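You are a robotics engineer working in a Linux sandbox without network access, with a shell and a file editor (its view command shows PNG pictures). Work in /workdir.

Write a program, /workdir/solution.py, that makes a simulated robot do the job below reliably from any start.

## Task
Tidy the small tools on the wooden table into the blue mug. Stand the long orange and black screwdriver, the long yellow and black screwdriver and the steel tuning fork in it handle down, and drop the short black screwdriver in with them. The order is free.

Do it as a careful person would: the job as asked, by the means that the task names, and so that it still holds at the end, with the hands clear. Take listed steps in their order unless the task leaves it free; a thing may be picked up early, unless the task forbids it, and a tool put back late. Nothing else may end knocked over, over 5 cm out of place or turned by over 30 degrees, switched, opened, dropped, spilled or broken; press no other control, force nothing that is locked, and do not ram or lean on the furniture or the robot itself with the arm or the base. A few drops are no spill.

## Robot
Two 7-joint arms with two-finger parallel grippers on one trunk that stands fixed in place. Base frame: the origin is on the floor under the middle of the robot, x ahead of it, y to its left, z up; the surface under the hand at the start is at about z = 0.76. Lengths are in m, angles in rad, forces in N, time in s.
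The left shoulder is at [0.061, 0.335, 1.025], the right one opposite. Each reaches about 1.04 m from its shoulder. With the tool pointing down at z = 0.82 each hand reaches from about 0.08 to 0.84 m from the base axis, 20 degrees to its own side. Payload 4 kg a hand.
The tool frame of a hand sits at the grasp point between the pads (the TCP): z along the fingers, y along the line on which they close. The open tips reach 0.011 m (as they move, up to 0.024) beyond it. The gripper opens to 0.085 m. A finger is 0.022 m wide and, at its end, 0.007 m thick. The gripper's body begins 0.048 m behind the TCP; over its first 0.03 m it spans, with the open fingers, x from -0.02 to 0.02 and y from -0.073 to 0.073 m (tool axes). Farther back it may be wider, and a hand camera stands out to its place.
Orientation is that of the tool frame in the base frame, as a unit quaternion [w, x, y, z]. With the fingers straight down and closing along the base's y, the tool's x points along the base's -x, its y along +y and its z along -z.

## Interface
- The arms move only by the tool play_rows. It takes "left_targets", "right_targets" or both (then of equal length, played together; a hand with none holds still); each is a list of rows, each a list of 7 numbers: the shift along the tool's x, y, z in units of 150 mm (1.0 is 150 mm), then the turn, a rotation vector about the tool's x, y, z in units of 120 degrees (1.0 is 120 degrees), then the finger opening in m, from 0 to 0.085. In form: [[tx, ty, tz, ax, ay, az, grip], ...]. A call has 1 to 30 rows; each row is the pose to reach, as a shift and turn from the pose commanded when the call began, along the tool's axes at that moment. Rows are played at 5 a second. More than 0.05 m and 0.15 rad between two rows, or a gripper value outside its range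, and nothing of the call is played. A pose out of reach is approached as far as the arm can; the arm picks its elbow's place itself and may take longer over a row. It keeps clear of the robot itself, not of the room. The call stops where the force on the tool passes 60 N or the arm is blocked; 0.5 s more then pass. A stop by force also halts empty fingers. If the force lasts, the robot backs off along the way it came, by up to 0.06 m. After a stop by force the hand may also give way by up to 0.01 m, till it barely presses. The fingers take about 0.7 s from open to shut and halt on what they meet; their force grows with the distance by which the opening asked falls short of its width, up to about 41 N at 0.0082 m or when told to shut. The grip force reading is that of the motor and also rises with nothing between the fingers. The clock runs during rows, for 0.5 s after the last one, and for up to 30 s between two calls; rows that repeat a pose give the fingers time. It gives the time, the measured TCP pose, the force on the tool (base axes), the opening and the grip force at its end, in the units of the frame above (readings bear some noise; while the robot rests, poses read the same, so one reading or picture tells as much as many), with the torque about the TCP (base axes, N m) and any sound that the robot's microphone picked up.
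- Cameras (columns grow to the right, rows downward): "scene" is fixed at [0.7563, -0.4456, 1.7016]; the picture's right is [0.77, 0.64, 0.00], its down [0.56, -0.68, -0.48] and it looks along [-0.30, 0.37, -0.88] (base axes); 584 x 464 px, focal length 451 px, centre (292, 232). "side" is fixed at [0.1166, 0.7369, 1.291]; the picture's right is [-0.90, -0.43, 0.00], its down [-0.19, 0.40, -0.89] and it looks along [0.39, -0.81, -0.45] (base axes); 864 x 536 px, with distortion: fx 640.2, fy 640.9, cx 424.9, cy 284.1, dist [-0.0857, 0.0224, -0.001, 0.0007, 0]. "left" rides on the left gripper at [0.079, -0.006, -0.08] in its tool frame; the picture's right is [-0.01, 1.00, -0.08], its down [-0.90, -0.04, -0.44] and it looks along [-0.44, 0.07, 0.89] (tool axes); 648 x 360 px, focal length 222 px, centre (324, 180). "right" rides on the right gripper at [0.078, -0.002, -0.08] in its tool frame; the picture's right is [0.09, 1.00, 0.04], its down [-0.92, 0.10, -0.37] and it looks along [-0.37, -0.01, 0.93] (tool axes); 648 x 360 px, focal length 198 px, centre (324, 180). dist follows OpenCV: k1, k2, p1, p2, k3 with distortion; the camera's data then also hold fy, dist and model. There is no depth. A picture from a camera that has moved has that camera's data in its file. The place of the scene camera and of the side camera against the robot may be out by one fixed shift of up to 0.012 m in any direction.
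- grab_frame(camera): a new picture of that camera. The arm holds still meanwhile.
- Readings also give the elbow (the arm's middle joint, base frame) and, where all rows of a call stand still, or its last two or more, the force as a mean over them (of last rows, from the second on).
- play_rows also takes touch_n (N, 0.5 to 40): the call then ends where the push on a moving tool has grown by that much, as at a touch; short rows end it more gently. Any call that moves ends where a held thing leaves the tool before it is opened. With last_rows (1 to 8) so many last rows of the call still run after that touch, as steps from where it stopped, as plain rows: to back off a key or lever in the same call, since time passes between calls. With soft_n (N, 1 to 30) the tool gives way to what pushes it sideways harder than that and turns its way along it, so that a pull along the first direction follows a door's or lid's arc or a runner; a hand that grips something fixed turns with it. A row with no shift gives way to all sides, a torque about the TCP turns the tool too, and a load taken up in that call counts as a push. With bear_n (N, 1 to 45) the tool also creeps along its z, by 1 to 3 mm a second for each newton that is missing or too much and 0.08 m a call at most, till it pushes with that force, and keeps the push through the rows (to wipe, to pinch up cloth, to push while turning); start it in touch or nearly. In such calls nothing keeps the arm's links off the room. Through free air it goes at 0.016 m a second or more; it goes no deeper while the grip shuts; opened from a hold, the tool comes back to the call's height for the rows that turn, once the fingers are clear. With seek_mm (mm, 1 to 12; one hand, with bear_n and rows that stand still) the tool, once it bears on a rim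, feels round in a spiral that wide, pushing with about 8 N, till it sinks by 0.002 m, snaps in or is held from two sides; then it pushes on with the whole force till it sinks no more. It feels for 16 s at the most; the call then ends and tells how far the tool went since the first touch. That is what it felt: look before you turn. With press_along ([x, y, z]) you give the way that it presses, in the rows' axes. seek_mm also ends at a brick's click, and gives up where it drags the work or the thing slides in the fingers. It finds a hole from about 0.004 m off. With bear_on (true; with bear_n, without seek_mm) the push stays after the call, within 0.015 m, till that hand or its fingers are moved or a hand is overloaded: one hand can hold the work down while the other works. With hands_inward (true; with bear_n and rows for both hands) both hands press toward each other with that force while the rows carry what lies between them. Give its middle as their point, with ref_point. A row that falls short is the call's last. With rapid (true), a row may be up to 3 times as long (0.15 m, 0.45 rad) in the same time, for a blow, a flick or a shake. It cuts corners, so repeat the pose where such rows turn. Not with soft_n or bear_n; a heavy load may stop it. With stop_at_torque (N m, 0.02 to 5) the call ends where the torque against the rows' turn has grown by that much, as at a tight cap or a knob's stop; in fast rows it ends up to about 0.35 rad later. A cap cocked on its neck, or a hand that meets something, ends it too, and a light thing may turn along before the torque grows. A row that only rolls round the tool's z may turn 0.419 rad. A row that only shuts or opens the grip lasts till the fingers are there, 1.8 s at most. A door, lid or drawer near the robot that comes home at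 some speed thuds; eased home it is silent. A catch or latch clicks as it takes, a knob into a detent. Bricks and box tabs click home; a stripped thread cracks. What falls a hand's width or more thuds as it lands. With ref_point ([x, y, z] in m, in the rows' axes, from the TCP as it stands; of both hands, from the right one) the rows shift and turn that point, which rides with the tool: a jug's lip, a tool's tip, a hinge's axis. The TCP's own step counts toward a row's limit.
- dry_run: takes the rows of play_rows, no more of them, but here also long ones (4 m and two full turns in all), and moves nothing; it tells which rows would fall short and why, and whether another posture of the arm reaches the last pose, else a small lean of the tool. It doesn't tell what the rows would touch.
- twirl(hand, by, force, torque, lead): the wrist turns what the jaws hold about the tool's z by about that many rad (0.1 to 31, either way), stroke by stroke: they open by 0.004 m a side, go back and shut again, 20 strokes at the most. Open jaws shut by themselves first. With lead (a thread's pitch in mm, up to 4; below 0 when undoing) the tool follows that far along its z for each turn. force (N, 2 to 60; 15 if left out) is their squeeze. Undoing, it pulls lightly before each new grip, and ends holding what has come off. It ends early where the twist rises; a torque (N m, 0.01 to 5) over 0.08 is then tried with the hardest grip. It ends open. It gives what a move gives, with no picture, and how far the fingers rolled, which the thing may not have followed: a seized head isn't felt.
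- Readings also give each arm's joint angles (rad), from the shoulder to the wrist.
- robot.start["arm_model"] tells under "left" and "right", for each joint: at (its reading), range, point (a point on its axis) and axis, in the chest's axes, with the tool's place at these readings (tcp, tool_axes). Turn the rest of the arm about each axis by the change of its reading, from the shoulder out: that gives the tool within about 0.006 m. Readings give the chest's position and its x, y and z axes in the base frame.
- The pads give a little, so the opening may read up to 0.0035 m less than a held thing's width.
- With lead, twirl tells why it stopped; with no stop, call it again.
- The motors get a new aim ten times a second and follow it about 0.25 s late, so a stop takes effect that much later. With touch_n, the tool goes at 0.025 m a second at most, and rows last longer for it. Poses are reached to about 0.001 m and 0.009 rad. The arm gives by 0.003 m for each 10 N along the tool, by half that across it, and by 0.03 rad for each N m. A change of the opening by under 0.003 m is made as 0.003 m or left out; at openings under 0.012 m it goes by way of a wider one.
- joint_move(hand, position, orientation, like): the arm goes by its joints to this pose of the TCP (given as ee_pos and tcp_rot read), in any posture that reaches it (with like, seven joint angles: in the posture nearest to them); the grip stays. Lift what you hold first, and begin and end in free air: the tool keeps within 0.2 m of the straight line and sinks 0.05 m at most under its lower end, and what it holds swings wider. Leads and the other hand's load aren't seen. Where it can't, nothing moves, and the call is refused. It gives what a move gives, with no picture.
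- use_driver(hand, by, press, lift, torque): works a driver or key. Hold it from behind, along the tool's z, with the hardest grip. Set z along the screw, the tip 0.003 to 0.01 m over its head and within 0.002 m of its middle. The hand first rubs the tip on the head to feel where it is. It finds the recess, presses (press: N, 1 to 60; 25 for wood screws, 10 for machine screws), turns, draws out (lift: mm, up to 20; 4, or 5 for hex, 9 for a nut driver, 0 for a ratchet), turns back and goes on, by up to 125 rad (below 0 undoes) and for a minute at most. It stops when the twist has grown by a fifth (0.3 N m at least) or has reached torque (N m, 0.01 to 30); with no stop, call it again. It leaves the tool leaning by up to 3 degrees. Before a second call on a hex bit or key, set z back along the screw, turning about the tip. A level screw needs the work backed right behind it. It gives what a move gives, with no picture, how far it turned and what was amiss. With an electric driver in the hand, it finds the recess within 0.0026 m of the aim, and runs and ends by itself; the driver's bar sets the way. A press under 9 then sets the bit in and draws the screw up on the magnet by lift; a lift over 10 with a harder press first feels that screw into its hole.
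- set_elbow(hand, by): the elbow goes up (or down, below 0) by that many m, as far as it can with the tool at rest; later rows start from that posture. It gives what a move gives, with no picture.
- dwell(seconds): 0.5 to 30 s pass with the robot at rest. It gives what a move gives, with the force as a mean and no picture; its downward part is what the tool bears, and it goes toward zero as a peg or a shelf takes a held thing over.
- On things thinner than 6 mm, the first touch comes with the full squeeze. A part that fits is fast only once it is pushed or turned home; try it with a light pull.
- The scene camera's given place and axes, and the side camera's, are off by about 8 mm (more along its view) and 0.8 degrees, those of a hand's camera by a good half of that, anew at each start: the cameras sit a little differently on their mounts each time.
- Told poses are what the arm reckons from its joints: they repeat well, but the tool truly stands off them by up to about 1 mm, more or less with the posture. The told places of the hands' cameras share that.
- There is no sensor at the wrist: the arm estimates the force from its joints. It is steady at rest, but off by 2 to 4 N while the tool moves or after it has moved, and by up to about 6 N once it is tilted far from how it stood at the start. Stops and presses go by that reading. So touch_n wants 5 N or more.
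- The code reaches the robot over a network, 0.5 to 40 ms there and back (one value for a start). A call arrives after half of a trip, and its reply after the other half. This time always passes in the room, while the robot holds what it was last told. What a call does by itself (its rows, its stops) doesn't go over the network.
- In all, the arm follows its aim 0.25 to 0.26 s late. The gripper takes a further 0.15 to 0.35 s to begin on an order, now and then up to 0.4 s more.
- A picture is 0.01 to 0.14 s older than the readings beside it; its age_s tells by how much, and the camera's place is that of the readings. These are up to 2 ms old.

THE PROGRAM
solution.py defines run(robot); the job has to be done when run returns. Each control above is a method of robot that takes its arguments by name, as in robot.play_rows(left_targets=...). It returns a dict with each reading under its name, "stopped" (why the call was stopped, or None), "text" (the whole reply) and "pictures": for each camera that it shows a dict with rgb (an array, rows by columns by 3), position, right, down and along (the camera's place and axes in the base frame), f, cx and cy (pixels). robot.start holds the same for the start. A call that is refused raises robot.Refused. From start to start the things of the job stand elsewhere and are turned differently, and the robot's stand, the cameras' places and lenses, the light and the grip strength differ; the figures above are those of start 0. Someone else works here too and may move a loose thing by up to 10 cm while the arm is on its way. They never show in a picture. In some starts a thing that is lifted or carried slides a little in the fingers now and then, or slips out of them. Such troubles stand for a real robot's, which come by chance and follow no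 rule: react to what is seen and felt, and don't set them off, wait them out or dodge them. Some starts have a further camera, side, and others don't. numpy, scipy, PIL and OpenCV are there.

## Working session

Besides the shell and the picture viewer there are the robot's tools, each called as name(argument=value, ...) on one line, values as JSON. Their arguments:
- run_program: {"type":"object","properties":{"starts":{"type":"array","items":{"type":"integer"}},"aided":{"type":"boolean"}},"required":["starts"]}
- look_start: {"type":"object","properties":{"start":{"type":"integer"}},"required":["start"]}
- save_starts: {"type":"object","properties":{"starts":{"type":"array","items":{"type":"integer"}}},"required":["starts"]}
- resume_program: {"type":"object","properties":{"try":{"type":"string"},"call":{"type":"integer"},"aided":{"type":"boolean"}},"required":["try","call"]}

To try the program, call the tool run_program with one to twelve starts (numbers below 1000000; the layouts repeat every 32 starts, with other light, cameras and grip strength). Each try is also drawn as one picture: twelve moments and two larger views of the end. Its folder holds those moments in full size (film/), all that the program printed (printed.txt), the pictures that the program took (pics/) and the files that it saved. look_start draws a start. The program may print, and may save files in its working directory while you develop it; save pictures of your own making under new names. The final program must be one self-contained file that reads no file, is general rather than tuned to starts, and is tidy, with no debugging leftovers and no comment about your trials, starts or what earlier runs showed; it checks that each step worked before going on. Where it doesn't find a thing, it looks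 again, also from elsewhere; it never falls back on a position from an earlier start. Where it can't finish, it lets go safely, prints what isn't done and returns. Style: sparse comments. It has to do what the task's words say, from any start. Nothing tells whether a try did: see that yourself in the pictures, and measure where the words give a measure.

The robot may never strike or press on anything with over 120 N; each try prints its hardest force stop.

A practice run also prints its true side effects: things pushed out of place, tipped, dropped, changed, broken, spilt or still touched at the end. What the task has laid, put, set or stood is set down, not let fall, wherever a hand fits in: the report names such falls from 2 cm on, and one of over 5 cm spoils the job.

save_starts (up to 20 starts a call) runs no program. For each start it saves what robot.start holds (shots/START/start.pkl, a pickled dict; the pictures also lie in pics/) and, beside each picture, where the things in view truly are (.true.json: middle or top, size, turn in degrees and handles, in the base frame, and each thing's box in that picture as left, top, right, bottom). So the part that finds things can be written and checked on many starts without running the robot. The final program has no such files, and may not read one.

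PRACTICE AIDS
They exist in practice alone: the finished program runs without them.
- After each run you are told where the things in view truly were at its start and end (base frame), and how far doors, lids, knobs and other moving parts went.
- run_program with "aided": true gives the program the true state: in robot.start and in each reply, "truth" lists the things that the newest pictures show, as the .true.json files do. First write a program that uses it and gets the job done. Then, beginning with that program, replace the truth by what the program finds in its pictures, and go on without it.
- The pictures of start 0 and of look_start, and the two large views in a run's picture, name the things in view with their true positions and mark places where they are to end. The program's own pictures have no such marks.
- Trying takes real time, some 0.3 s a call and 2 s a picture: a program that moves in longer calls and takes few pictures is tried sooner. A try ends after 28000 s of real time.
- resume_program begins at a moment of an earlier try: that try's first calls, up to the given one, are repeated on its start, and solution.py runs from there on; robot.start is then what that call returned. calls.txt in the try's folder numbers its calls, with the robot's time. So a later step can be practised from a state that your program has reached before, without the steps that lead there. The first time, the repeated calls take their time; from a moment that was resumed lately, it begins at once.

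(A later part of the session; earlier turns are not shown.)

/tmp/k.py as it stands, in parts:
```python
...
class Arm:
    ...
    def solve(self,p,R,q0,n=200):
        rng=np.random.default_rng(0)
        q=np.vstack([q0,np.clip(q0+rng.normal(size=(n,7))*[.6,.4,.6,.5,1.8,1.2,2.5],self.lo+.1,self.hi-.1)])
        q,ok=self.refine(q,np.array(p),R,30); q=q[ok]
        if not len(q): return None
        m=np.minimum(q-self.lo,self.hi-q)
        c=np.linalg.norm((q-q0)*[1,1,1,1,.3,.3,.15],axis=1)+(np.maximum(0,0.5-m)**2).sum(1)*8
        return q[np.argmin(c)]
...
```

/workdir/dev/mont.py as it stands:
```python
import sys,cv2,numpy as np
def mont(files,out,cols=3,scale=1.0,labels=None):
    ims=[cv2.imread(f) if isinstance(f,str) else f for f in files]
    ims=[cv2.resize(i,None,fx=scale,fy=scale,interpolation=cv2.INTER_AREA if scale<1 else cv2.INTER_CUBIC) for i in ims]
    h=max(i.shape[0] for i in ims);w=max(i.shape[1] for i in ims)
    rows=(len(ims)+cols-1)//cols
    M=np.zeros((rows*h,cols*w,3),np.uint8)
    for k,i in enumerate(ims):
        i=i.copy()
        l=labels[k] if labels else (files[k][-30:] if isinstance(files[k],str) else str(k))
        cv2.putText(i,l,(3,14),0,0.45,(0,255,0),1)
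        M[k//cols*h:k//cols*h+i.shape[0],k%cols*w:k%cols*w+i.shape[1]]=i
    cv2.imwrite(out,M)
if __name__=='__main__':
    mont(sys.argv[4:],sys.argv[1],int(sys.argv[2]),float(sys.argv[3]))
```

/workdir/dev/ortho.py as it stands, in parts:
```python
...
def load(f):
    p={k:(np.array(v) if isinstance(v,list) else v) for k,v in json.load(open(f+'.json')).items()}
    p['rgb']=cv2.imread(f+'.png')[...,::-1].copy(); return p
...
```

run_program(starts=[1,2,3,5,6,7,9,12,13,14,16,19], aided=true)

```text
start 1: the program ran to its end; ended at 14 s after 17 calls; force stops 0; side effects: none; picture: runs/016_start1/film.png
truly, at the start (base frame, m): cross screwdriver middle [0.516, 0.131, 0.77], turned -160.0 degrees; mug middle [0.714, 0.154, 0.803], turned 141.0 degrees; flat screwdriver middle [0.828, -0.099, 0.771], turned 66.0 degrees; tuning fork middle [0.399, 0.043, 0.758], turned -162.0 degrees; stubby screwdriver middle [0.356, -0.057, 0.772], turned -16.0 degrees; trumpet middle [0.411, 0.481, 0.813], turned -86.0 degrees; trumpet third valve middle [0.466, 0.48, 0.779], slid to -0.0 (shut 0.0, open 0.015); kitchen scale middle [0.463, -0.193, 0.764], turned -83.0 degrees; kitchen scale tare button middle [0.384, -0.258, 0.774], slid to -0.0 (shut 0.0, open 0.002); trumpet second valve middle [0.465, 0.505, 0.778], slid to -0.0 (shut 0.0, open 0.015); trumpet first valve middle [0.463, 0.53, 0.778], slid to -0.0 (shut 0.0, open 0.015); trumpet case lid middle [0.654, 0.621, 0.893], turned to -0.0 degrees (shut 0.0, open 92.0)
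truly, at the end (base frame, m): cross screwdriver middle [0.516, 0.131, 0.77], turned -160.0 degrees; mug middle [0.714, 0.154, 0.803], turned 141.0 degrees; flat screwdriver middle [0.828, -0.099, 0.771], turned 66.0 degrees; tuning fork middle [0.399, 0.043, 0.758], turned -162.0 degrees; stubby screwdriver middle [0.356, -0.057, 0.772], turned -16.0 degrees; kitchen scale middle [0.463, -0.193, 0.764], turned -83.0 degrees; kitchen scale tare button middle [0.384, -0.258, 0.774], slid to -0.0 (shut 0.0, open 0.002); trumpet middle [0.411, 0.481, 0.813], turned -86.0 degrees; trumpet third valve middle [0.466, 0.48, 0.779], slid to -0.0 (shut 0.0, open 0.015); trumpet second valve middle [0.465, 0.505, 0.778], slid to -0.0 (shut 0.0, open 0.015)
truly, parts that move: trumpet third valve slides from 0 (shut) to 15 (open) mm: -0 at the start, -0 to -0 on the way, -0 at the end; kitchen scale tare button slides from 0 (shut) to 2 (open) mm: -0 at the start, -0 to -0 on the way, -0 at the end; trumpet second valve slides from 0 (shut) to 15 (open) mm: -0 at the start, -0 to -0 on the way, -0 at the end; trumpet first valve slides from 0 (shut) to 15 (open) mm: -0 at the start, -0 to -0 on the way, -0 at the end; trumpet case lid turns from 0 (shut) to 92 (open) degrees: -0 at the start, -0 to -0 on the way, -0 at the end

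start 2: the program ran to its end; ended at 14 s after 17 calls; force stops 0; side effects: none; picture: runs/016_start2/film.png
truly, at the start (base frame, m): cross screwdriver middle [0.49, 0.159, 0.771], turned 41.0 degrees; mug middle [0.827, -0.037, 0.803], turned -135.0 degrees; flat screwdriver middle [0.717, -0.155, 0.771], turned 170.0 degrees; tuning fork middle [0.587, 0.037, 0.758], turned 168.0 degrees; stubby screwdriver middle [0.526, -0.135, 0.772], turned 100.0 degrees; kitchen scale tare button middle [0.516, -0.341, 0.774], slid to -0.0 (shut 0.0, open 0.002); kitchen scale middle [0.603, -0.286, 0.764], turned -90.0 degrees
truly, at the end (base frame, m): cross screwdriver middle [0.49, 0.159, 0.771], turned 41.0 degrees; mug middle [0.827, -0.037, 0.803], turned -135.0 degrees; flat screwdriver middle [0.717, -0.155, 0.771], turned 170.0 degrees; tuning fork middle [0.587, 0.037, 0.758], turned 168.0 degrees; stubby screwdriver middle [0.526, -0.135, 0.772], turned 100.0 degrees; kitchen scale tare button middle [0.516, -0.341, 0.774], slid to -0.0 (shut 0.0, open 0.002); kitchen scale middle [0.603, -0.286, 0.764], turned -90.0 degrees; trumpet middle [0.526, 0.599, 0.814], turned -109.0 degrees
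truly, parts that move: kitchen scale tare button slides from 0 (shut) to 2 (open) mm: -0 at the start, -0 to -0 on the way, -0 at the end; trumpet third valve slides from 0 (shut) to 15 (open) mm: -0 at the start, -0 to -0 on the way, -0 at the end; trumpet second valve slides from 0 (shut) to 15 (open) mm: -0 at the start, -0 to -0 on the way, -0 at the end; trumpet first valve slides from 0 (shut) to 15 (open) mm: -0 at the start, -0 to -0 on the way, -0 at the end; trumpet case lid turns from 0 (shut) to 92 (open) degrees: -0 at the start, -0 to -0 on the way, -0 at the end

start 3: the program ran to its end; ended at 14 s after 17 calls; force stops 0; side effects: none; picture: runs/016_start3/film.png
truly, at the start (base frame, m): cross screwdriver middle [0.366, 0.061, 0.773], turned -17.0 degrees; mug middle [0.568, 0.096, 0.805], turned -10.0 degrees; flat screwdriver middle [0.743, -0.168, 0.773], turned -43.0 degrees; tuning fork middle [0.28, 0.18, 0.76], turned 126.0 degrees; stubby screwdriver middle [0.362, -0.102, 0.774], turned 106.0 degrees; kitchen scale middle [0.446, -0.323, 0.766], turned -90.0 degrees; kitchen scale tare button middle [0.36, -0.378, 0.777], slid to -0.0 (shut 0.0, open 0.002); trumpet middle [0.403, 0.605, 0.816], turned -71.0 degrees
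truly, at the end (base frame, m): cross screwdriver middle [0.366, 0.061, 0.773], turned -17.0 degrees; mug middle [0.568, 0.096, 0.805], turned -10.0 degrees; flat screwdriver middle [0.743, -0.168, 0.773], turned -43.0 degrees; tuning fork middle [0.28, 0.18, 0.76], turned 126.0 degrees; stubby screwdriver middle [0.362, -0.102, 0.774], turned 106.0 degrees; kitchen scale middle [0.446, -0.323, 0.766], turned -90.0 degrees; kitchen scale tare button middle [0.36, -0.378, 0.777], slid to -0.0 (shut 0.0, open 0.002); trumpet middle [0.403, 0.605, 0.816], turned -71.0 degrees
truly, parts that move: kitchen scale tare button slides from 0 (shut) to 2 (open) mm: -0 at the start, -0 to -0 on the way, -0 at the end; trumpet third valve slides from 0 (shut) to 15 (open) mm: -0 at the start, -0 to -0 on the way, -0 at the end; trumpet case lid turns from 0 (shut) to 92 (open) degrees: -0 at the start, -0 to -0 on the way, -0 at the end

start 5: the program ran to its end; ended at 14 s after 17 calls; force stops 0; side effects: none; picture: runs/016_start5/film.png
truly, at the start (base frame, m): cross screwdriver middle [0.6, 0.118, 0.776], turned -125.0 degrees; mug middle [0.84, -0.113, 0.808], turned -28.0 degrees; flat screwdriver middle [0.881, 0.038, 0.776], turned 29.0 degrees; tuning fork middle [0.534, -0.109, 0.763], turned -171.0 degrees; stubby screwdriver middle [0.523, -0.025, 0.777], turned 156.0 degrees; kitchen scale tare button middle [0.484, -0.358, 0.78], slid to -0.0 (shut 0.0, open 0.002); kitchen scale middle [0.57, -0.303, 0.769], turned -90.0 degrees
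truly, at the end (base frame, m): cross screwdriver middle [0.6, 0.118, 0.776], turned -125.0 degrees; mug middle [0.84, -0.113, 0.808], turned -28.0 degrees; flat screwdriver middle [0.881, 0.038, 0.776], turned 29.0 degrees; tuning fork middle [0.534, -0.109, 0.763], turned -171.0 degrees; stubby screwdriver middle [0.523, -0.025, 0.777], turned 156.0 degrees; kitchen scale middle [0.57, -0.303, 0.769], turned -90.0 degrees; kitchen scale tare button middle [0.484, -0.358, 0.78], slid to -0.0 (shut 0.0, open 0.002)
truly, parts that move: kitchen scale tare button slides from 0 (shut) to 2 (open) mm: -0 at the start, -0 to -0 on the way, -0 at the end; trumpet third valve slides from 0 (shut) to 15 (open) mm: -0 at the start, -0 to -0 on the way, -0 at the end

start 6: the program ran to its end; ended at 14 s after 17 calls; force stops 0; side effects: none; picture: runs/016_start6/film.png
truly, at the start (base frame, m): cross screwdriver middle [0.308, 0.162, 0.781], turned -45.0 degrees; mug middle [0.573, 0.188, 0.813], turned 90.0 degrees; flat screwdriver middle [0.67, -0.16, 0.781], turned -163.0 degrees; tuning fork middle [0.362, -0.026, 0.768], turned -127.0 degrees; stubby screwdriver middle [0.486, -0.138, 0.782], turned 102.0 degrees; kitchen scale middle [0.424, -0.331, 0.774], turned -66.0 degrees; kitchen scale tare button middle [0.368, -0.416, 0.784], slid to -0.0 (shut 0.0, open 0.002)
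truly, at the end (base frame, m): cross screwdriver middle [0.308, 0.162, 0.781], turned -45.0 degrees; mug middle [0.573, 0.188, 0.813], turned 90.0 degrees; flat screwdriver middle [0.67, -0.16, 0.781], turned -163.0 degrees; tuning fork middle [0.362, -0.026, 0.768], turned -127.0 degrees; stubby screwdriver middle [0.486, -0.138, 0.782], turned 102.0 degrees; kitchen scale middle [0.424, -0.331, 0.774], turned -66.0 degrees; trumpet middle [0.382, 0.54, 0.823], turned -66.0 degrees; kitchen scale tare button middle [0.368, -0.416, 0.784], slid to -0.0 (shut 0.0, open 0.002)
truly, parts that move: kitchen scale tare button slides from 0 (shut) to 2 (open) mm: -0 at the start, -0 to -0 on the way, -0 at the end; trumpet third valve slides from 0 (shut) to 15 (open) mm: -0 at the start, -0 to -0 on the way, -0 at the end; trumpet second valve slides from 0 (shut) to 15 (open) mm: -0 at the start, -0 to -0 on the way, -0 at the end; trumpet first valve slides from 0 (shut) to 15 (open) mm: -0 at the start, -0 to -0 on the way, -0 at the end; trumpet case lid turns from 0 (shut) to 92 (open) degrees: -0 at the start, -0 to -0 on the way, -0 at the end

start 7: the program ran to its end; ended at 14 s after 17 calls; force stops 0; side effects: none; picture: runs/016_start7/film.png
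truly, at the start (base frame, m): cross screwdriver middle [0.525, 0.153, 0.778], turned 152.0 degrees; mug middle [0.718, 0.033, 0.81], turned 142.0 degrees; flat screwdriver middle [0.487, 0.035, 0.778], turned 165.0 degrees; tuning fork middle [0.222, 0.018, 0.766], turned -95.0 degrees; stubby screwdriver middle [0.222, -0.242, 0.779], turned 73.0 degrees; kitchen scale middle [0.388, -0.285, 0.772], turned -87.0 degrees; kitchen scale tare button middle [0.305, -0.344, 0.782], slid to -0.0 (shut 0.0, open 0.002); trumpet middle [0.448, 0.492, 0.821], turned -104.0 degrees
truly, at the end (base frame, m): cross screwdriver middle [0.525, 0.153, 0.778], turned 152.0 degrees; mug middle [0.718, 0.033, 0.81], turned 142.0 degrees; flat screwdriver middle [0.487, 0.035, 0.778], turned 165.0 degrees; tuning fork middle [0.222, 0.018, 0.766], turned -95.0 degrees; stubby screwdriver middle [0.222, -0.242, 0.779], turned 73.0 degrees; kitchen scale middle [0.388, -0.285, 0.772], turned -87.0 degrees; trumpet middle [0.448, 0.492, 0.821], turned -104.0 degrees; kitchen scale tare button middle [0.305, -0.344, 0.782], slid to -0.0 (shut 0.0, open 0.002); trumpet third valve middle [0.501, 0.474, 0.786], slid to -0.0 (shut 0.0, open 0.015); trumpet second valve middle [0.507, 0.498, 0.786], slid to -0.0 (shut 0.0, open 0.015); trumpet first valve middle [0.513, 0.523, 0.786], slid to -0.0 (shut 0.0, open 0.015)
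truly, parts that move: kitchen scale tare button slides from 0 (shut) to 2 (open) mm: -0 at the start, -0 to -0 on the way, -0 at the end; trumpet third valve slides from 0 (shut) to 15 (open) mm: -0 at the start, -0 to -0 on the way, -0 at the end; trumpet second valve slides from 0 (shut) to 15 (open) mm: -0 at the start, -0 to -0 on the way, -0 at the end; trumpet first valve slides from 0 (shut) to 15 (open) mm: -0 at the start, -0 to -0 on the way, -0 at the end; trumpet case lid turns from 0 (shut) to 92 (open) degrees: -0 at the start, -0 to -0 on the way, -0 at the end

start 9: the program ran to its end; ended at 14 s after 17 calls; force stops 0; side effects: none; picture: runs/016_start9/film.png
truly, at the start (base frame, m): cross screwdriver middle [0.614, 0.282, 0.776], turned -142.0 degrees; mug middle [0.519, 0.096, 0.808], turned 156.0 degrees; flat screwdriver middle [0.747, -0.248, 0.776], turned 64.0 degrees; tuning fork middle [0.417, 0.239, 0.764], turned 47.0 degrees; stubby screwdriver middle [0.48, -0.019, 0.777], turned -171.0 degrees; kitchen scale tare button middle [0.441, -0.257, 0.78], slid to -0.0 (shut 0.0, open 0.002); kitchen scale middle [0.517, -0.188, 0.77], turned -81.0 degrees; trumpet middle [0.463, 0.617, 0.819], turned -89.0 degrees
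truly, at the end (base frame, m): cross screwdriver middle [0.614, 0.282, 0.776], turned -142.0 degrees; mug middle [0.519, 0.096, 0.808], turned 156.0 degrees; flat screwdriver middle [0.747, -0.248, 0.776], turned 64.0 degrees; tuning fork middle [0.417, 0.239, 0.764], turned 47.0 degrees; stubby screwdriver middle [0.48, -0.019, 0.777], turned -171.0 degrees; kitchen scale middle [0.517, -0.188, 0.77], turned -81.0 degrees; kitchen scale tare button middle [0.441, -0.257, 0.78], slid to -0.0 (shut 0.0, open 0.002); trumpet middle [0.463, 0.617, 0.819], turned -89.0 degrees
truly, parts that move: kitchen scale tare button slides from 0 (shut) to 2 (open) mm: -0 at the start, -0 to -0 on the way, -0 at the end; trumpet third valve slides from 0 (shut) to 15 (open) mm: -0 at the start, -0 to -0 on the way, -0 at the end

start 12: the program ran to its end; ended at 14 s after 17 calls; force stops 0; side effects: none; picture: runs/016_start12/film.png
truly, at the start (base frame, m): cross screwdriver middle [0.386, 0.183, 0.778], turned 89.0 degrees; mug middle [0.601, -0.069, 0.81], turned -122.0 degrees; flat screwdriver middle [0.804, -0.059, 0.778], turned -178.0 degrees; tuning fork middle [0.46, -0.05, 0.766], turned -152.0 degrees; stubby screwdriver middle [0.443, -0.138, 0.779], turned -18.0 degrees; trumpet middle [0.503, 0.347, 0.821], turned -97.0 degrees; trumpet third valve middle [0.558, 0.335, 0.786], slid to -0.0 (shut 0.0, open 0.015); kitchen scale middle [0.486, -0.365, 0.772], turned -88.0 degrees; trumpet second valve middle [0.561, 0.36, 0.786], slid to -0.0 (shut 0.0, open 0.015); kitchen scale tare button middle [0.402, -0.422, 0.782], slid to -0.0 (shut 0.0, open 0.002); trumpet first valve middle [0.563, 0.385, 0.785], slid to -0.0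 (shut 0.0, open 0.015)
truly, at the end (base frame, m): cross screwdriver middle [0.386, 0.183, 0.778], turned 89.0 degrees; mug middle [0.601, -0.069, 0.81], turned -122.0 degrees; flat screwdriver middle [0.804, -0.059, 0.778], turned -178.0 degrees; tuning fork middle [0.46, -0.05, 0.766], turned -152.0 degrees; stubby screwdriver middle [0.443, -0.138, 0.779], turned -18.0 degrees; trumpet middle [0.503, 0.347, 0.821], turned -97.0 degrees; trumpet third valve middle [0.558, 0.335, 0.786], slid to -0.0 (shut 0.0, open 0.015); trumpet second valve middle [0.561, 0.36, 0.786], slid to -0.0 (shut 0.0, open 0.015); kitchen scale middle [0.486, -0.365, 0.772], turned -88.0 degrees; trumpet first valve middle [0.563, 0.385, 0.785], slid to -0.0 (shut 0.0, open 0.015); kitchen scale tare button middle [0.402, -0.422, 0.782], slid to -0.0 (shut 0.0, open 0.002); trumpet case lid middle [0.746, 0.447, 0.9], turned to -0.0 degrees (shut 0.0, open 92.0)
truly, parts that move: trumpet third valve slides from 0 (shut) to 15 (open) mm: -0 at the start, -0 to -0 on the way, -0 at the end; trumpet second valve slides from 0 (shut) to 15 (open) mm: -0 at the start, -0 to -0 on the way, -0 at the end; kitchen scale tare button slides from 0 (shut) to 2 (open) mm: -0 at the start, -0 to -0 on the way, -0 at the end; trumpet first valve slides from 0 (shut) to 15 (open) mm: -0 at the start, -0 to -0 on the way, -0 at the end; trumpet case lid turns from 0 (shut) to 92 (open) degrees: -0 at the start, -0 to -0 on the way, -0 at the end

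start 13: the program ran to its end; ended at 14 s after 17 calls; force stops 0; side effects: none; picture: runs/016_start13/film.png
truly, at the start (base frame, m): cross screwdriver middle [0.503, 0.18, 0.779], turned -172.0 degrees; mug middle [0.644, 0.054, 0.811], turned 34.0 degrees; flat screwdriver middle [0.886, -0.206, 0.779], turned -89.0 degrees; tuning fork middle [0.449, -0.145, 0.766], turned -122.0 degrees; stubby screwdriver middle [0.728, -0.114, 0.78], turned -45.0 degrees; trumpet middle [0.385, 0.513, 0.821], turned -62.0 degrees; kitchen scale tare button middle [0.585, -0.375, 0.782], slid to -0.0 (shut 0.0, open 0.002); kitchen scale middle [0.664, -0.31, 0.772], turned -83.0 degrees
truly, at the end (base frame, m): cross screwdriver middle [0.503, 0.18, 0.779], turned -172.0 degrees; mug middle [0.644, 0.054, 0.811], turned 34.0 degrees; flat screwdriver middle [0.886, -0.206, 0.779], turned -89.0 degrees; tuning fork middle [0.449, -0.145, 0.766], turned -122.0 degrees; stubby screwdriver middle [0.728, -0.114, 0.78], turned -45.0 degrees; trumpet middle [0.385, 0.513, 0.821], turned -62.0 degrees; kitchen scale tare button middle [0.585, -0.375, 0.782], slid to -0.0 (shut 0.0, open 0.002); kitchen scale middle [0.664, -0.31, 0.772], turned -83.0 degrees
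truly, parts that move: kitchen scale tare button slides from 0 (shut) to 2 (open) mm: -0 at the start, -0 to -0 on the way, -0 at the end; trumpet third valve slides from 0 (shut) to 15 (open) mm: -0 at the start, -0 to -0 on the way, -0 at the end; trumpet second valve slides from 0 (shut) to 15 (open) mm: -0 at the start, -0 to -0 on the way, -0 at the end; trumpet first valve slides from 0 (shut) to 15 (open) mm: -0 at the start, -0 to -0 on the way, -0 at the end; trumpet case lid turns from 0 (shut) to 92 (open) degrees: -0 at the start, -0 to -0 on the way, -0 at the end

start 14: the program ran to its end; ended at 13 s after 17 calls; force stops 0; side effects: none; picture: runs/016_start14/film.png
truly, at the start (base frame, m): cross screwdriver middle [0.285, 0.276, 0.782], turned 101.0 degrees; mug middle [0.725, 0.315, 0.814], turned 69.0 degrees; flat screwdriver middle [0.723, -0.083, 0.782], turned 12.0 degrees; tuning fork middle [0.547, 0.126, 0.77], turned 25.0 degrees; stubby screwdriver middle [0.285, -0.071, 0.783], turned 70.0 degrees; kitchen scale middle [0.447, -0.096, 0.776], turned -85.0 degrees; trumpet middle [0.365, 0.586, 0.825], turned -77.0 degrees; kitchen scale tare button middle [0.366, -0.159, 0.786], slid to -0.0 (shut 0.0, open 0.002); trumpet third valve middle [0.42, 0.594, 0.79], slid to -0.0 (shut 0.0, open 0.015); trumpet second valve middle [0.414, 0.618, 0.79], slid to -0.0 (shut 0.0, open 0.015); trumpet case lid middle [0.661, 0.679, 0.905], turned to -0.0 degrees (shut 0.0, open 92.0); trumpet first valve middle [0.409, 0.643, 0.79], slid to -0.0 (shut 0.0, open 0.015); trumpet case middle [0.645, 0.678, 0.819], turned -85.0 degrees
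truly, at the end (base frame, m): cross screwdriver middle [0.285, 0.276, 0.782], turned 101.0 degrees; mug middle [0.725, 0.315, 0.814], turned 69.0 degrees; flat screwdriver middle [0.723, -0.083, 0.782], turned 12.0 degrees; tuning fork middle [0.547, 0.126, 0.77], turned 25.0 degrees; stubby screwdriver middle [0.285, -0.071, 0.783], turned 70.0 degrees; kitchen scale middle [0.447, -0.096, 0.776], turned -85.0 degrees; kitchen scale tare button middle [0.366, -0.159, 0.786], slid to -0.0 (shut 0.0, open 0.002); trumpet middle [0.365, 0.586, 0.825], turned -77.0 degrees
truly, parts that move: kitchen scale tare button slides from 0 (shut) to 2 (open) mm: -0 at the start, -0 to -0 on the way, -0 at the end; trumpet third valve slides from 0 (shut) to 15 (open) mm: -0 at the start, -0 to -0 on the way, -0 at the end; trumpet second valve slides from 0 (shut) to 15 (open) mm: -0 at the start, -0 to -0 on the way, -0 at the end; trumpet case lid turns from 0 (shut) to 92 (open) degrees: -0 at the start, -0 to -0 on the way, -0 at the end; trumpet first valve slides from 0 (shut) to 15 (open) mm: -0 at the start, -0 to -0 on the way, -0 at the end
1 None [0.0368, 0.0271]
2 None [0.169, 0.1712]

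start 16: the program ran to its end; ended at 14 s after 17 calls; force stops 0; side effects: none; picture: runs/016_start16/film.png
truly, at the start (base frame, m): cross screwdriver middle [0.717, -0.263, 0.765], turned -12.0 degrees; mug middle [0.656, 0.075, 0.797], turned 66.0 degrees; flat screwdriver middle [0.484, 0.266, 0.765], turned 2.0 degrees; tuning fork middle [0.479, 0.085, 0.753], turned 56.0 degrees; stubby screwdriver middle [0.294, 0.064, 0.766], turned -78.0 degrees; kitchen scale middle [0.442, -0.256, 0.759], turned -80.0 degrees; kitchen scale tare button middle [0.367, -0.326, 0.769], slid to -0.0 (shut 0.0, open 0.002)
truly, at the end (base frame, m): cross screwdriver middle [0.717, -0.263, 0.765], turned -12.0 degrees; mug middle [0.656, 0.075, 0.797], turned 66.0 degrees; flat screwdriver middle [0.484, 0.266, 0.765], turned 2.0 degrees; tuning fork middle [0.479, 0.085, 0.753], turned 56.0 degrees; stubby screwdriver middle [0.294, 0.064, 0.766], turned -78.0 degrees; kitchen scale middle [0.442, -0.256, 0.759], turned -80.0 degrees; kitchen scale tare button middle [0.367, -0.326, 0.769], slid to -0.0 (shut 0.0, open 0.002); trumpet middle [0.427, 0.582, 0.808], turned -123.0 degrees
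truly, parts that move: kitchen scale tare button slides from 0 (shut) to 2 (open) mm: -0 at the start, -0 to -0 on the way, -0 at the end; trumpet third valve slides from 0 (shut) to 15 (open) mm: -0 at the start, -0 to -0 on the way, -0 at the end; trumpet second valve slides from 0 (shut) to 15 (open) mm: -0 at the start, -0 to -0 on the way, -0 at the end; trumpet first valve slides from 0 (shut) to 15 (open) mm: -0 at the start, -0 to -0 on the way, -0 at the end; trumpet case lid turns from 0 (shut) to 92 (open) degrees: -0 at the start, -0 to -0 on the way, -0 at the end

start 19: the program ran to its end; ended at 14 s after 17 calls; force stops 0; side effects: none; picture: runs/016_start19/film.png
truly, at the start (base frame, m): cross screwdriver middle [0.618, 0.271, 0.77], turned -106.0 degrees; mug middle [0.76, 0.064, 0.803], turned 174.0 degrees; flat screwdriver middle [0.831, -0.271, 0.771], turned 118.0 degrees; tuning fork middle [0.45, 0.3, 0.758], turned 93.0 degrees; stubby screwdriver middle [0.439, 0.12, 0.772], turned 122.0 degrees; kitchen scale tare button middle [0.487, -0.224, 0.774], slid to -0.0 (shut 0.0, open 0.002); kitchen scale middle [0.578, -0.178, 0.764], turned -96.0 degrees; trumpet middle [0.546, 0.687, 0.813], turned -88.0 degrees
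truly, at the end (base frame, m): cross screwdriver middle [0.618, 0.271, 0.77], turned -106.0 degrees; mug middle [0.76, 0.064, 0.803], turned 174.0 degrees; flat screwdriver middle [0.831, -0.271, 0.771], turned 118.0 degrees; tuning fork middle [0.45, 0.3, 0.758], turned 93.0 degrees; stubby screwdriver middle [0.439, 0.12, 0.772], turned 122.0 degrees; kitchen scale tare button middle [0.487, -0.224, 0.774], slid to -0.0 (shut 0.0, open 0.002); kitchen scale middle [0.578, -0.178, 0.764], turned -96.0 degrees
truly, parts that move: kitchen scale tare button slides from 0 (shut) to 2 (open) mm: -0 at the start, -0 to -0 on the way, -0 at the end
```

```bash
ls /workdir/runs
```

```text
002_start0
003_start0
004_start0
005_start0
006_start0
007_start0
008_start0
009_start0
010_start0
011_start0
012_start0
013_start0
014_start0
015_start0
016_start1
016_start12
016_start13
016_start14
016_start16
016_start19
016_start2
016_start3
016_start5
016_start6
016_start7
016_start9
```

```bash
cd /workdir; cat > dev/ba_test.py <<'E'
import sys,glob,pickle,time,numpy as np,cv2
from scipy.spatial.transform import Rotation as Rot
from scipy.optimize import least_squares
np.set_printoptions(precision=2,suppress=True,linewidth=200)
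def loadrun(d):
    st=pickle.load(open(d+'/start.pkl','rb')); S=pickle.load(open(d+'/shots.pkl','rb'))
    return st,[(c,p) for c,p in st['pictures'].items()]+[(s['cam'],s['pic']) for s in S],S[-1]['truth']
def feats(p):
    g=cv2.cvtColor(p['rgb'],cv2.COLOR_RGB2GRAY); g=(255*(g/255.)**0.7).astype(np.uint8)
    k,d=cv2.SIFT_create(1500,3,0.015,10,1.6,enable_precise_upscale=True).detectAndCompute(g,None)
    uv=np.array([x.pt for x in k])+0.5
    K=np.array([[p['f'],0,p['cx']],[0,p.get('fy',p['f']),p['cy']],[0,0,1]])
    n=cv2.undistortPoints(uv[:,None],K,p.get('dist'))[:,0]
    r=np.c_[n,np.ones(len(n))]; r/=np.linalg.norm(r,axis=1)[:,None]
    d=np.sqrt(d/d.sum(1,keepdims=True))
    return r,d,np.array([x.size for x in k])
def axes(p): return Rot.from_matrix(np.column_stack([p['right'],p['down'],p['along']])).as_matrix()
def gap(c1,d1,c2,d2):
    n=np.cross(d1,d2); nn=np.linalg.norm(n,axis=-1)+1e-9; b=c2-c1
    t1=(np.cross(b,d2)*n).sum(-1)/nn**2; t2=(np.cross(b,d1)*n).sum(-1)/nn**2
    return (b*n).sum(-1)/nn,t1,t2
def calib(V,sub=None):
    F=[feats(p) for c,p in V]; R=np.array([axes(p) for c,p in V]); C=np.array([p['position'] for c,p in V])
    names=sorted({c for c,p in V}); ci=np.array([names.index(c) for c,p in V]); M=[]
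    for i in range(len(V)):
        for j in range(i):
            if np.linalg.norm(C[i]-C[j])<0.05: continue
            s=F[i][1]@F[j][1].T; b=s.argmax(1); a=np.arange(len(b)); top=np.partition(s,-2,1)[:,-2:]
            ok=(s.argmax(0)[b]==a)&((1-top[:,1])<0.75*(1-top[:,0])); a,b=a[ok],b[ok]
            g,t1,t2=gap(C[i],F[i][0][a]@R[i].T,C[j],F[j][0][b]@R[j].T)
            ok=(np.abs(g)<0.012+0.015*(t1+t2))&(np.minimum(t1,t2)>0.16)&(np.maximum(t1,t2)<2.5)
            sg=np.hypot(t1/V[i][1]['f']*(0.2+0.04*F[i][2][a]),t2/V[j][1]['f']*(0.2+0.04*F[j][2][b]))
            M+=[(i,j,*F[i][0][x],*F[j][0][y],s_) for x,y,s_ in zip(a[ok],b[ok],sg[ok])]
    M0=np.array(M); out=[]
    for half in (None,0,1):
        M=M0 if half is None else M0[(np.floor(M0[:,2]*20)+np.floor(M0[:,3]*20))%2==half]
        I,J=M[:,0].astype(int),M[:,1].astype(int)
        pr=np.array([[.004]*3+[.008]*3 if n in('left','right') else [.012]*3+[.015]*3 for n in names])
        def res(x):
            x=x.reshape(-1,6)*pr; Rc=R@Rot.from_rotvec(x[ci,3:]).as_matrix(); Cc=C+np.einsum('nij,nj->ni',R,x[ci,:3])
            return gap(Cc[I],np.einsum('nij,nj->ni',Rc[I],M[:,2:5]),Cc[J],np.einsum('nij,nj->ni',Rc[J],M[:,5:8]))[0]/M[:,8]
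        x=np.zeros(pr.size)
        for sc in (8,4,2,1.5,1.5,1.5,1.5,1.5):
            r=res(x); Jm=np.array([(res(x+1e-3*e)-r)/1e-3 for e in np.eye(len(x))]).T
            w=1/(1+(r/sc)**2)**1.5
            H=Jm.T@(Jm*w[:,None])+np.eye(len(x)); x=x-np.linalg.solve(H,Jm.T@(w*r)+x)
        out.append(x.reshape(-1,6)*pr*1000)
        if half is None: print(len(M),(np.abs(r)<2).sum(),np.median(np.abs(r)).round(2),[int(((ci[I]==k)|(ci[J]==k))[np.abs(r)<2].sum()) for k in range(len(names))]); sd=np.sqrt(np.diag(np.linalg.inv(H))).reshape(-1,6)*pr*1000
    print(np.hstack([out[0],sd,(out[1]-out[2])/2]).round(1))
if __name__=='__main__':
  for n in (1,5,12,16):
    st,V,T=loadrun(f'runs/016_start{n}'); t=time.time(); calib(V); print(time.time()-t)
E
python3 dev/ba_test.py; python3 dev/mont.py /tmp/a.jpg 4 0.7 $(ls runs/016_start12/pics/*{left,right}.png)
```

```text
2357 1280 1.69 [760, 825, 271, 128]
[[  1.3   5.6   6.8  -4.3   0.3  -5.    0.2   0.2   0.2   0.5   0.3   0.2   0.1   0.4   0.2   1.   -0.1  -0.2]
 [  0.7   3.8  -1.8   4.1  -3.6  -4.4   0.2   0.2   0.2   0.6   0.3   0.3   0.2  -0.7  -0.1  -1.3  -0.5  -0.4]
 [  0.2   0.6 -17.7 -10.2   2.2  13.    0.9   1.2   0.7   1.2   0.8   0.8   0.7  -0.1  -2.1   0.3  -0.4   1.9]
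 [  7.3  -5.   10.2  -5.7  -3.7  -3.9   0.8   1.    1.    0.9   0.7   0.8  -1.   -1.5  -0.2  -2.1   0.9   0.8]]
1.2976057529449463
2402 1502 1.23 [980, 993, 295, 75]
[[ 1.6  2.   1.8 -0.9  1.1 -4.5  0.2  0.2  0.3  0.3  0.2  0.3  0.   1.   0.2  0.8 -0.1 -0.1]
 [-0.9  1.2 -3.4 -0.3 -5.9  0.8  0.1  0.2  0.3  0.3  0.2  0.3 -0.   0.2  0.5  1.  -0.2  1.1]
 [11.4 -6.4  9.1  3.6  5.9 -9.5  0.4  0.6  1.   0.4  0.3  0.6  1.7  1.3  0.7  0.4 -0.5  1.6]
 [ 5.8  0.3 14.9  7.3 -5.4  3.4  0.6  1.1  1.   0.9  0.6  1.   0.6  6.2  0.4  3.3 -1.  -2.3]]
1.4045648574829102
1947 1021 1.81 [655, 647, 195, 49]
[[  4.    2.8   2.6   3.3  -0.8 -11.6   0.2   0.2   0.3   0.5   0.3   0.3   0.   -0.1   0.5   0.    0.1  -0.6]
 [ -2.1   3.1  -4.2   1.7  -8.9   0.4   0.2   0.2   0.3   0.6   0.4   0.3  -0.8  -0.2   0.8   0.2   1.5   0.2]
 [ -8.2   6.1   3.5  15.9  -2.1  -6.4   1.1   1.    0.9   1.    1.1   0.9   2.3  -5.7  -0.7  -6.8  -2.1   0.4]
 [ -2.   -7.5  -4.    1.    0.4   5.    1.1   1.6   1.3   1.3   0.9   1.5  -6.5 -10.7  -7.6  -7.5   5.4  -5.8]]
1.3484487533569336
1945 1131 1.5 [776, 658, 195, 72]
[[  0.5   1.5   9.1  -3.1  -7.4   8.    0.2   0.2   0.2   0.4   0.3   0.3  -0.2   0.1  -0.4  -0.3   0.2   0.5]
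 [ -0.5  -1.9   1.6  -6.2   1.   -2.6   0.1   0.2   0.2   0.5   0.3   0.3  -0.   -0.1  -0.3  -0.5  -0.3   0.3]
 [  2.4  14.8  14.7   8.   11.8 -10.8   0.8   1.1   1.    1.    0.8   0.8  -0.9  -2.    0.6  -1.5   0.7  -0.8]
 [ -5.7  -0.7  -3.4  -0.1  11.    6.6   0.9   1.5   1.3   1.4   0.8   1.2   3.   -4.8  -9.4  -2.5  -2.4   2.8]]
1.6343801021575928
```

View /tmp/a.jpg

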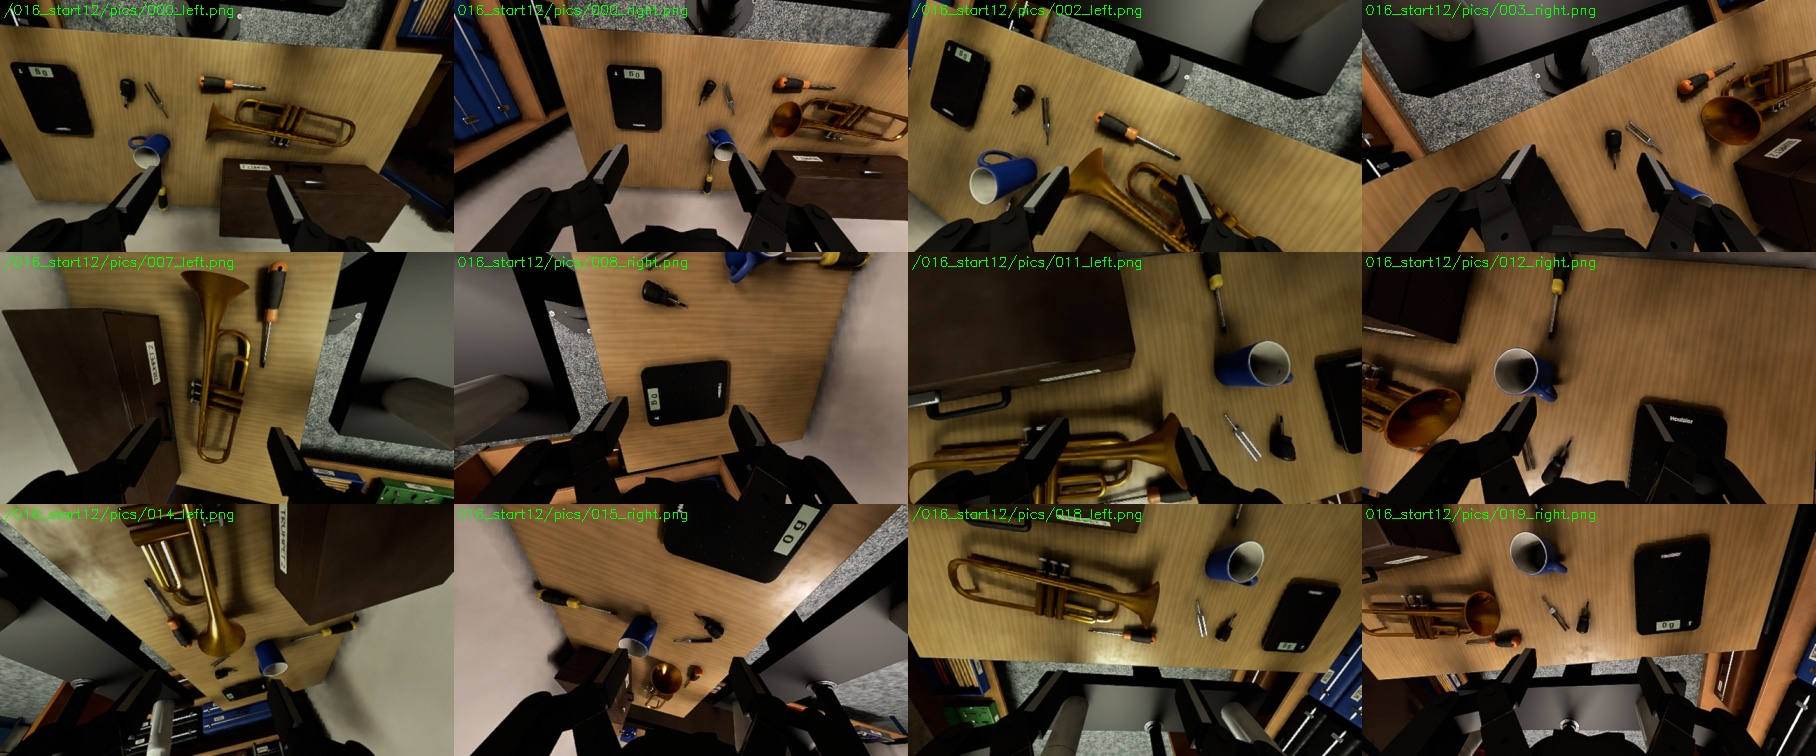

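```bash
cd /workdir && ls -la . dev runs | head -100
```

```text
.:
total 44
drwxr-xr-x  7 agent agent  4096 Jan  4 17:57 .
drwxr-xr-x 22 root  root   4096 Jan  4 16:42 ..
drwxr-xr-x  2 agent agent  4096 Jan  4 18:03 dev
drwxr-xr-x  2 agent agent  4096 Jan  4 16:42 pics
drwxr-xr-x 28 agent agent  4096 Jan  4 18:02 runs
drwxr-xr-x 22 agent agent  4096 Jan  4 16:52 shots
-rw-r--r--  1 agent agent 11340 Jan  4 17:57 solution.py
drwxr-xr-x  3 agent agent  4096 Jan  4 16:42 start0

dev:
total 56
drwxr-xr-x 2 agent agent 4096 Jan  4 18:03 .
drwxr-xr-x 7 agent agent 4096 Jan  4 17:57 ..
-rw-r--r-- 1 agent agent 1582 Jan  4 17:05 am.py
-rw-r--r-- 1 agent agent 3412 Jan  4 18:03 ba_test.py
-rw-r--r-- 1 agent agent 2794 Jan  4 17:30 base.py
-rw-r--r-- 1 agent agent  720 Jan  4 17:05 base2.py
-rw-r--r-- 1 agent agent 2321 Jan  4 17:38 base3.py
-rw-r--r-- 1 agent agent 2393 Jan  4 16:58 kin.py
-rw-r--r-- 1 agent agent 9810 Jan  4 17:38 lib.py
-rw-r--r-- 1 agent agent  792 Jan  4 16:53 mont.py
-rw-r--r-- 1 agent agent  826 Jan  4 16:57 ortho.py
-rw-r--r-- 1 agent agent  617 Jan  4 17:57 survey.py

runs:
total 112
drwxr-xr-x 28 agent agent 4096 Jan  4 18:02 .
drwxr-xr-x  7 agent agent 4096 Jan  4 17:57 ..
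drwxr-xr-x  4 agent agent 4096 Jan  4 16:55 002_start0
drwxr-xr-x  4 agent agent 4096 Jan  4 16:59 003_start0
drwxr-xr-x  4 agent agent 4096 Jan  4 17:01 004_start0
drwxr-xr-x  4 agent agent 4096 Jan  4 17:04 005_start0
drwxr-xr-x  4 agent agent 4096 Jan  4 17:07 006_start0
drwxr-xr-x  4 agent agent 4096 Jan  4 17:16 007_start0
drwxr-xr-x  4 agent agent 4096 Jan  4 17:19 008_start0
drwxr-xr-x  4 agent agent 4096 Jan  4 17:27 009_start0
drwxr-xr-x  4 agent agent 4096 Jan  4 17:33 010_start0
drwxr-xr-x  4 agent agent 4096 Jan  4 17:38 011_start0
drwxr-xr-x  4 agent agent 4096 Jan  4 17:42 012_start0
drwxr-xr-x  4 agent agent 4096 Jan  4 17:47 013_start0
drwxr-xr-x  4 agent agent 4096 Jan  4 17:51 014_start0
drwxr-xr-x  4 agent agent 4096 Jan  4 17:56 015_start0
drwxr-xr-x  4 agent agent 4096 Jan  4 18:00 016_start1
drwxr-xr-x  4 agent agent 4096 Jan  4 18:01 016_start12
drwxr-xr-x  4 agent agent 4096 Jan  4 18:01 016_start13
drwxr-xr-x  4 agent agent 4096 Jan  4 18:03 016_start14
drwxr-xr-x  4 agent agent 4096 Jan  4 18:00 016_start16
drwxr-xr-x  4 agent agent 4096 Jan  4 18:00 016_start19
drwxr-xr-x  4 agent agent 4096 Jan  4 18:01 016_start2
drwxr-xr-x  4 agent agent 4096 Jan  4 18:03 016_start3
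drwxr-xr-x  4 agent agent 4096 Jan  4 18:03 016_start5
drwxr-xr-x  4 agent agent 4096 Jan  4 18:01 016_start6
drwxr-xr-x  4 agent agent 4096 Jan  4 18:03 016_start7
drwxr-xr-x  4 agent agent 4096 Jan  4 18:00 016_start9
```

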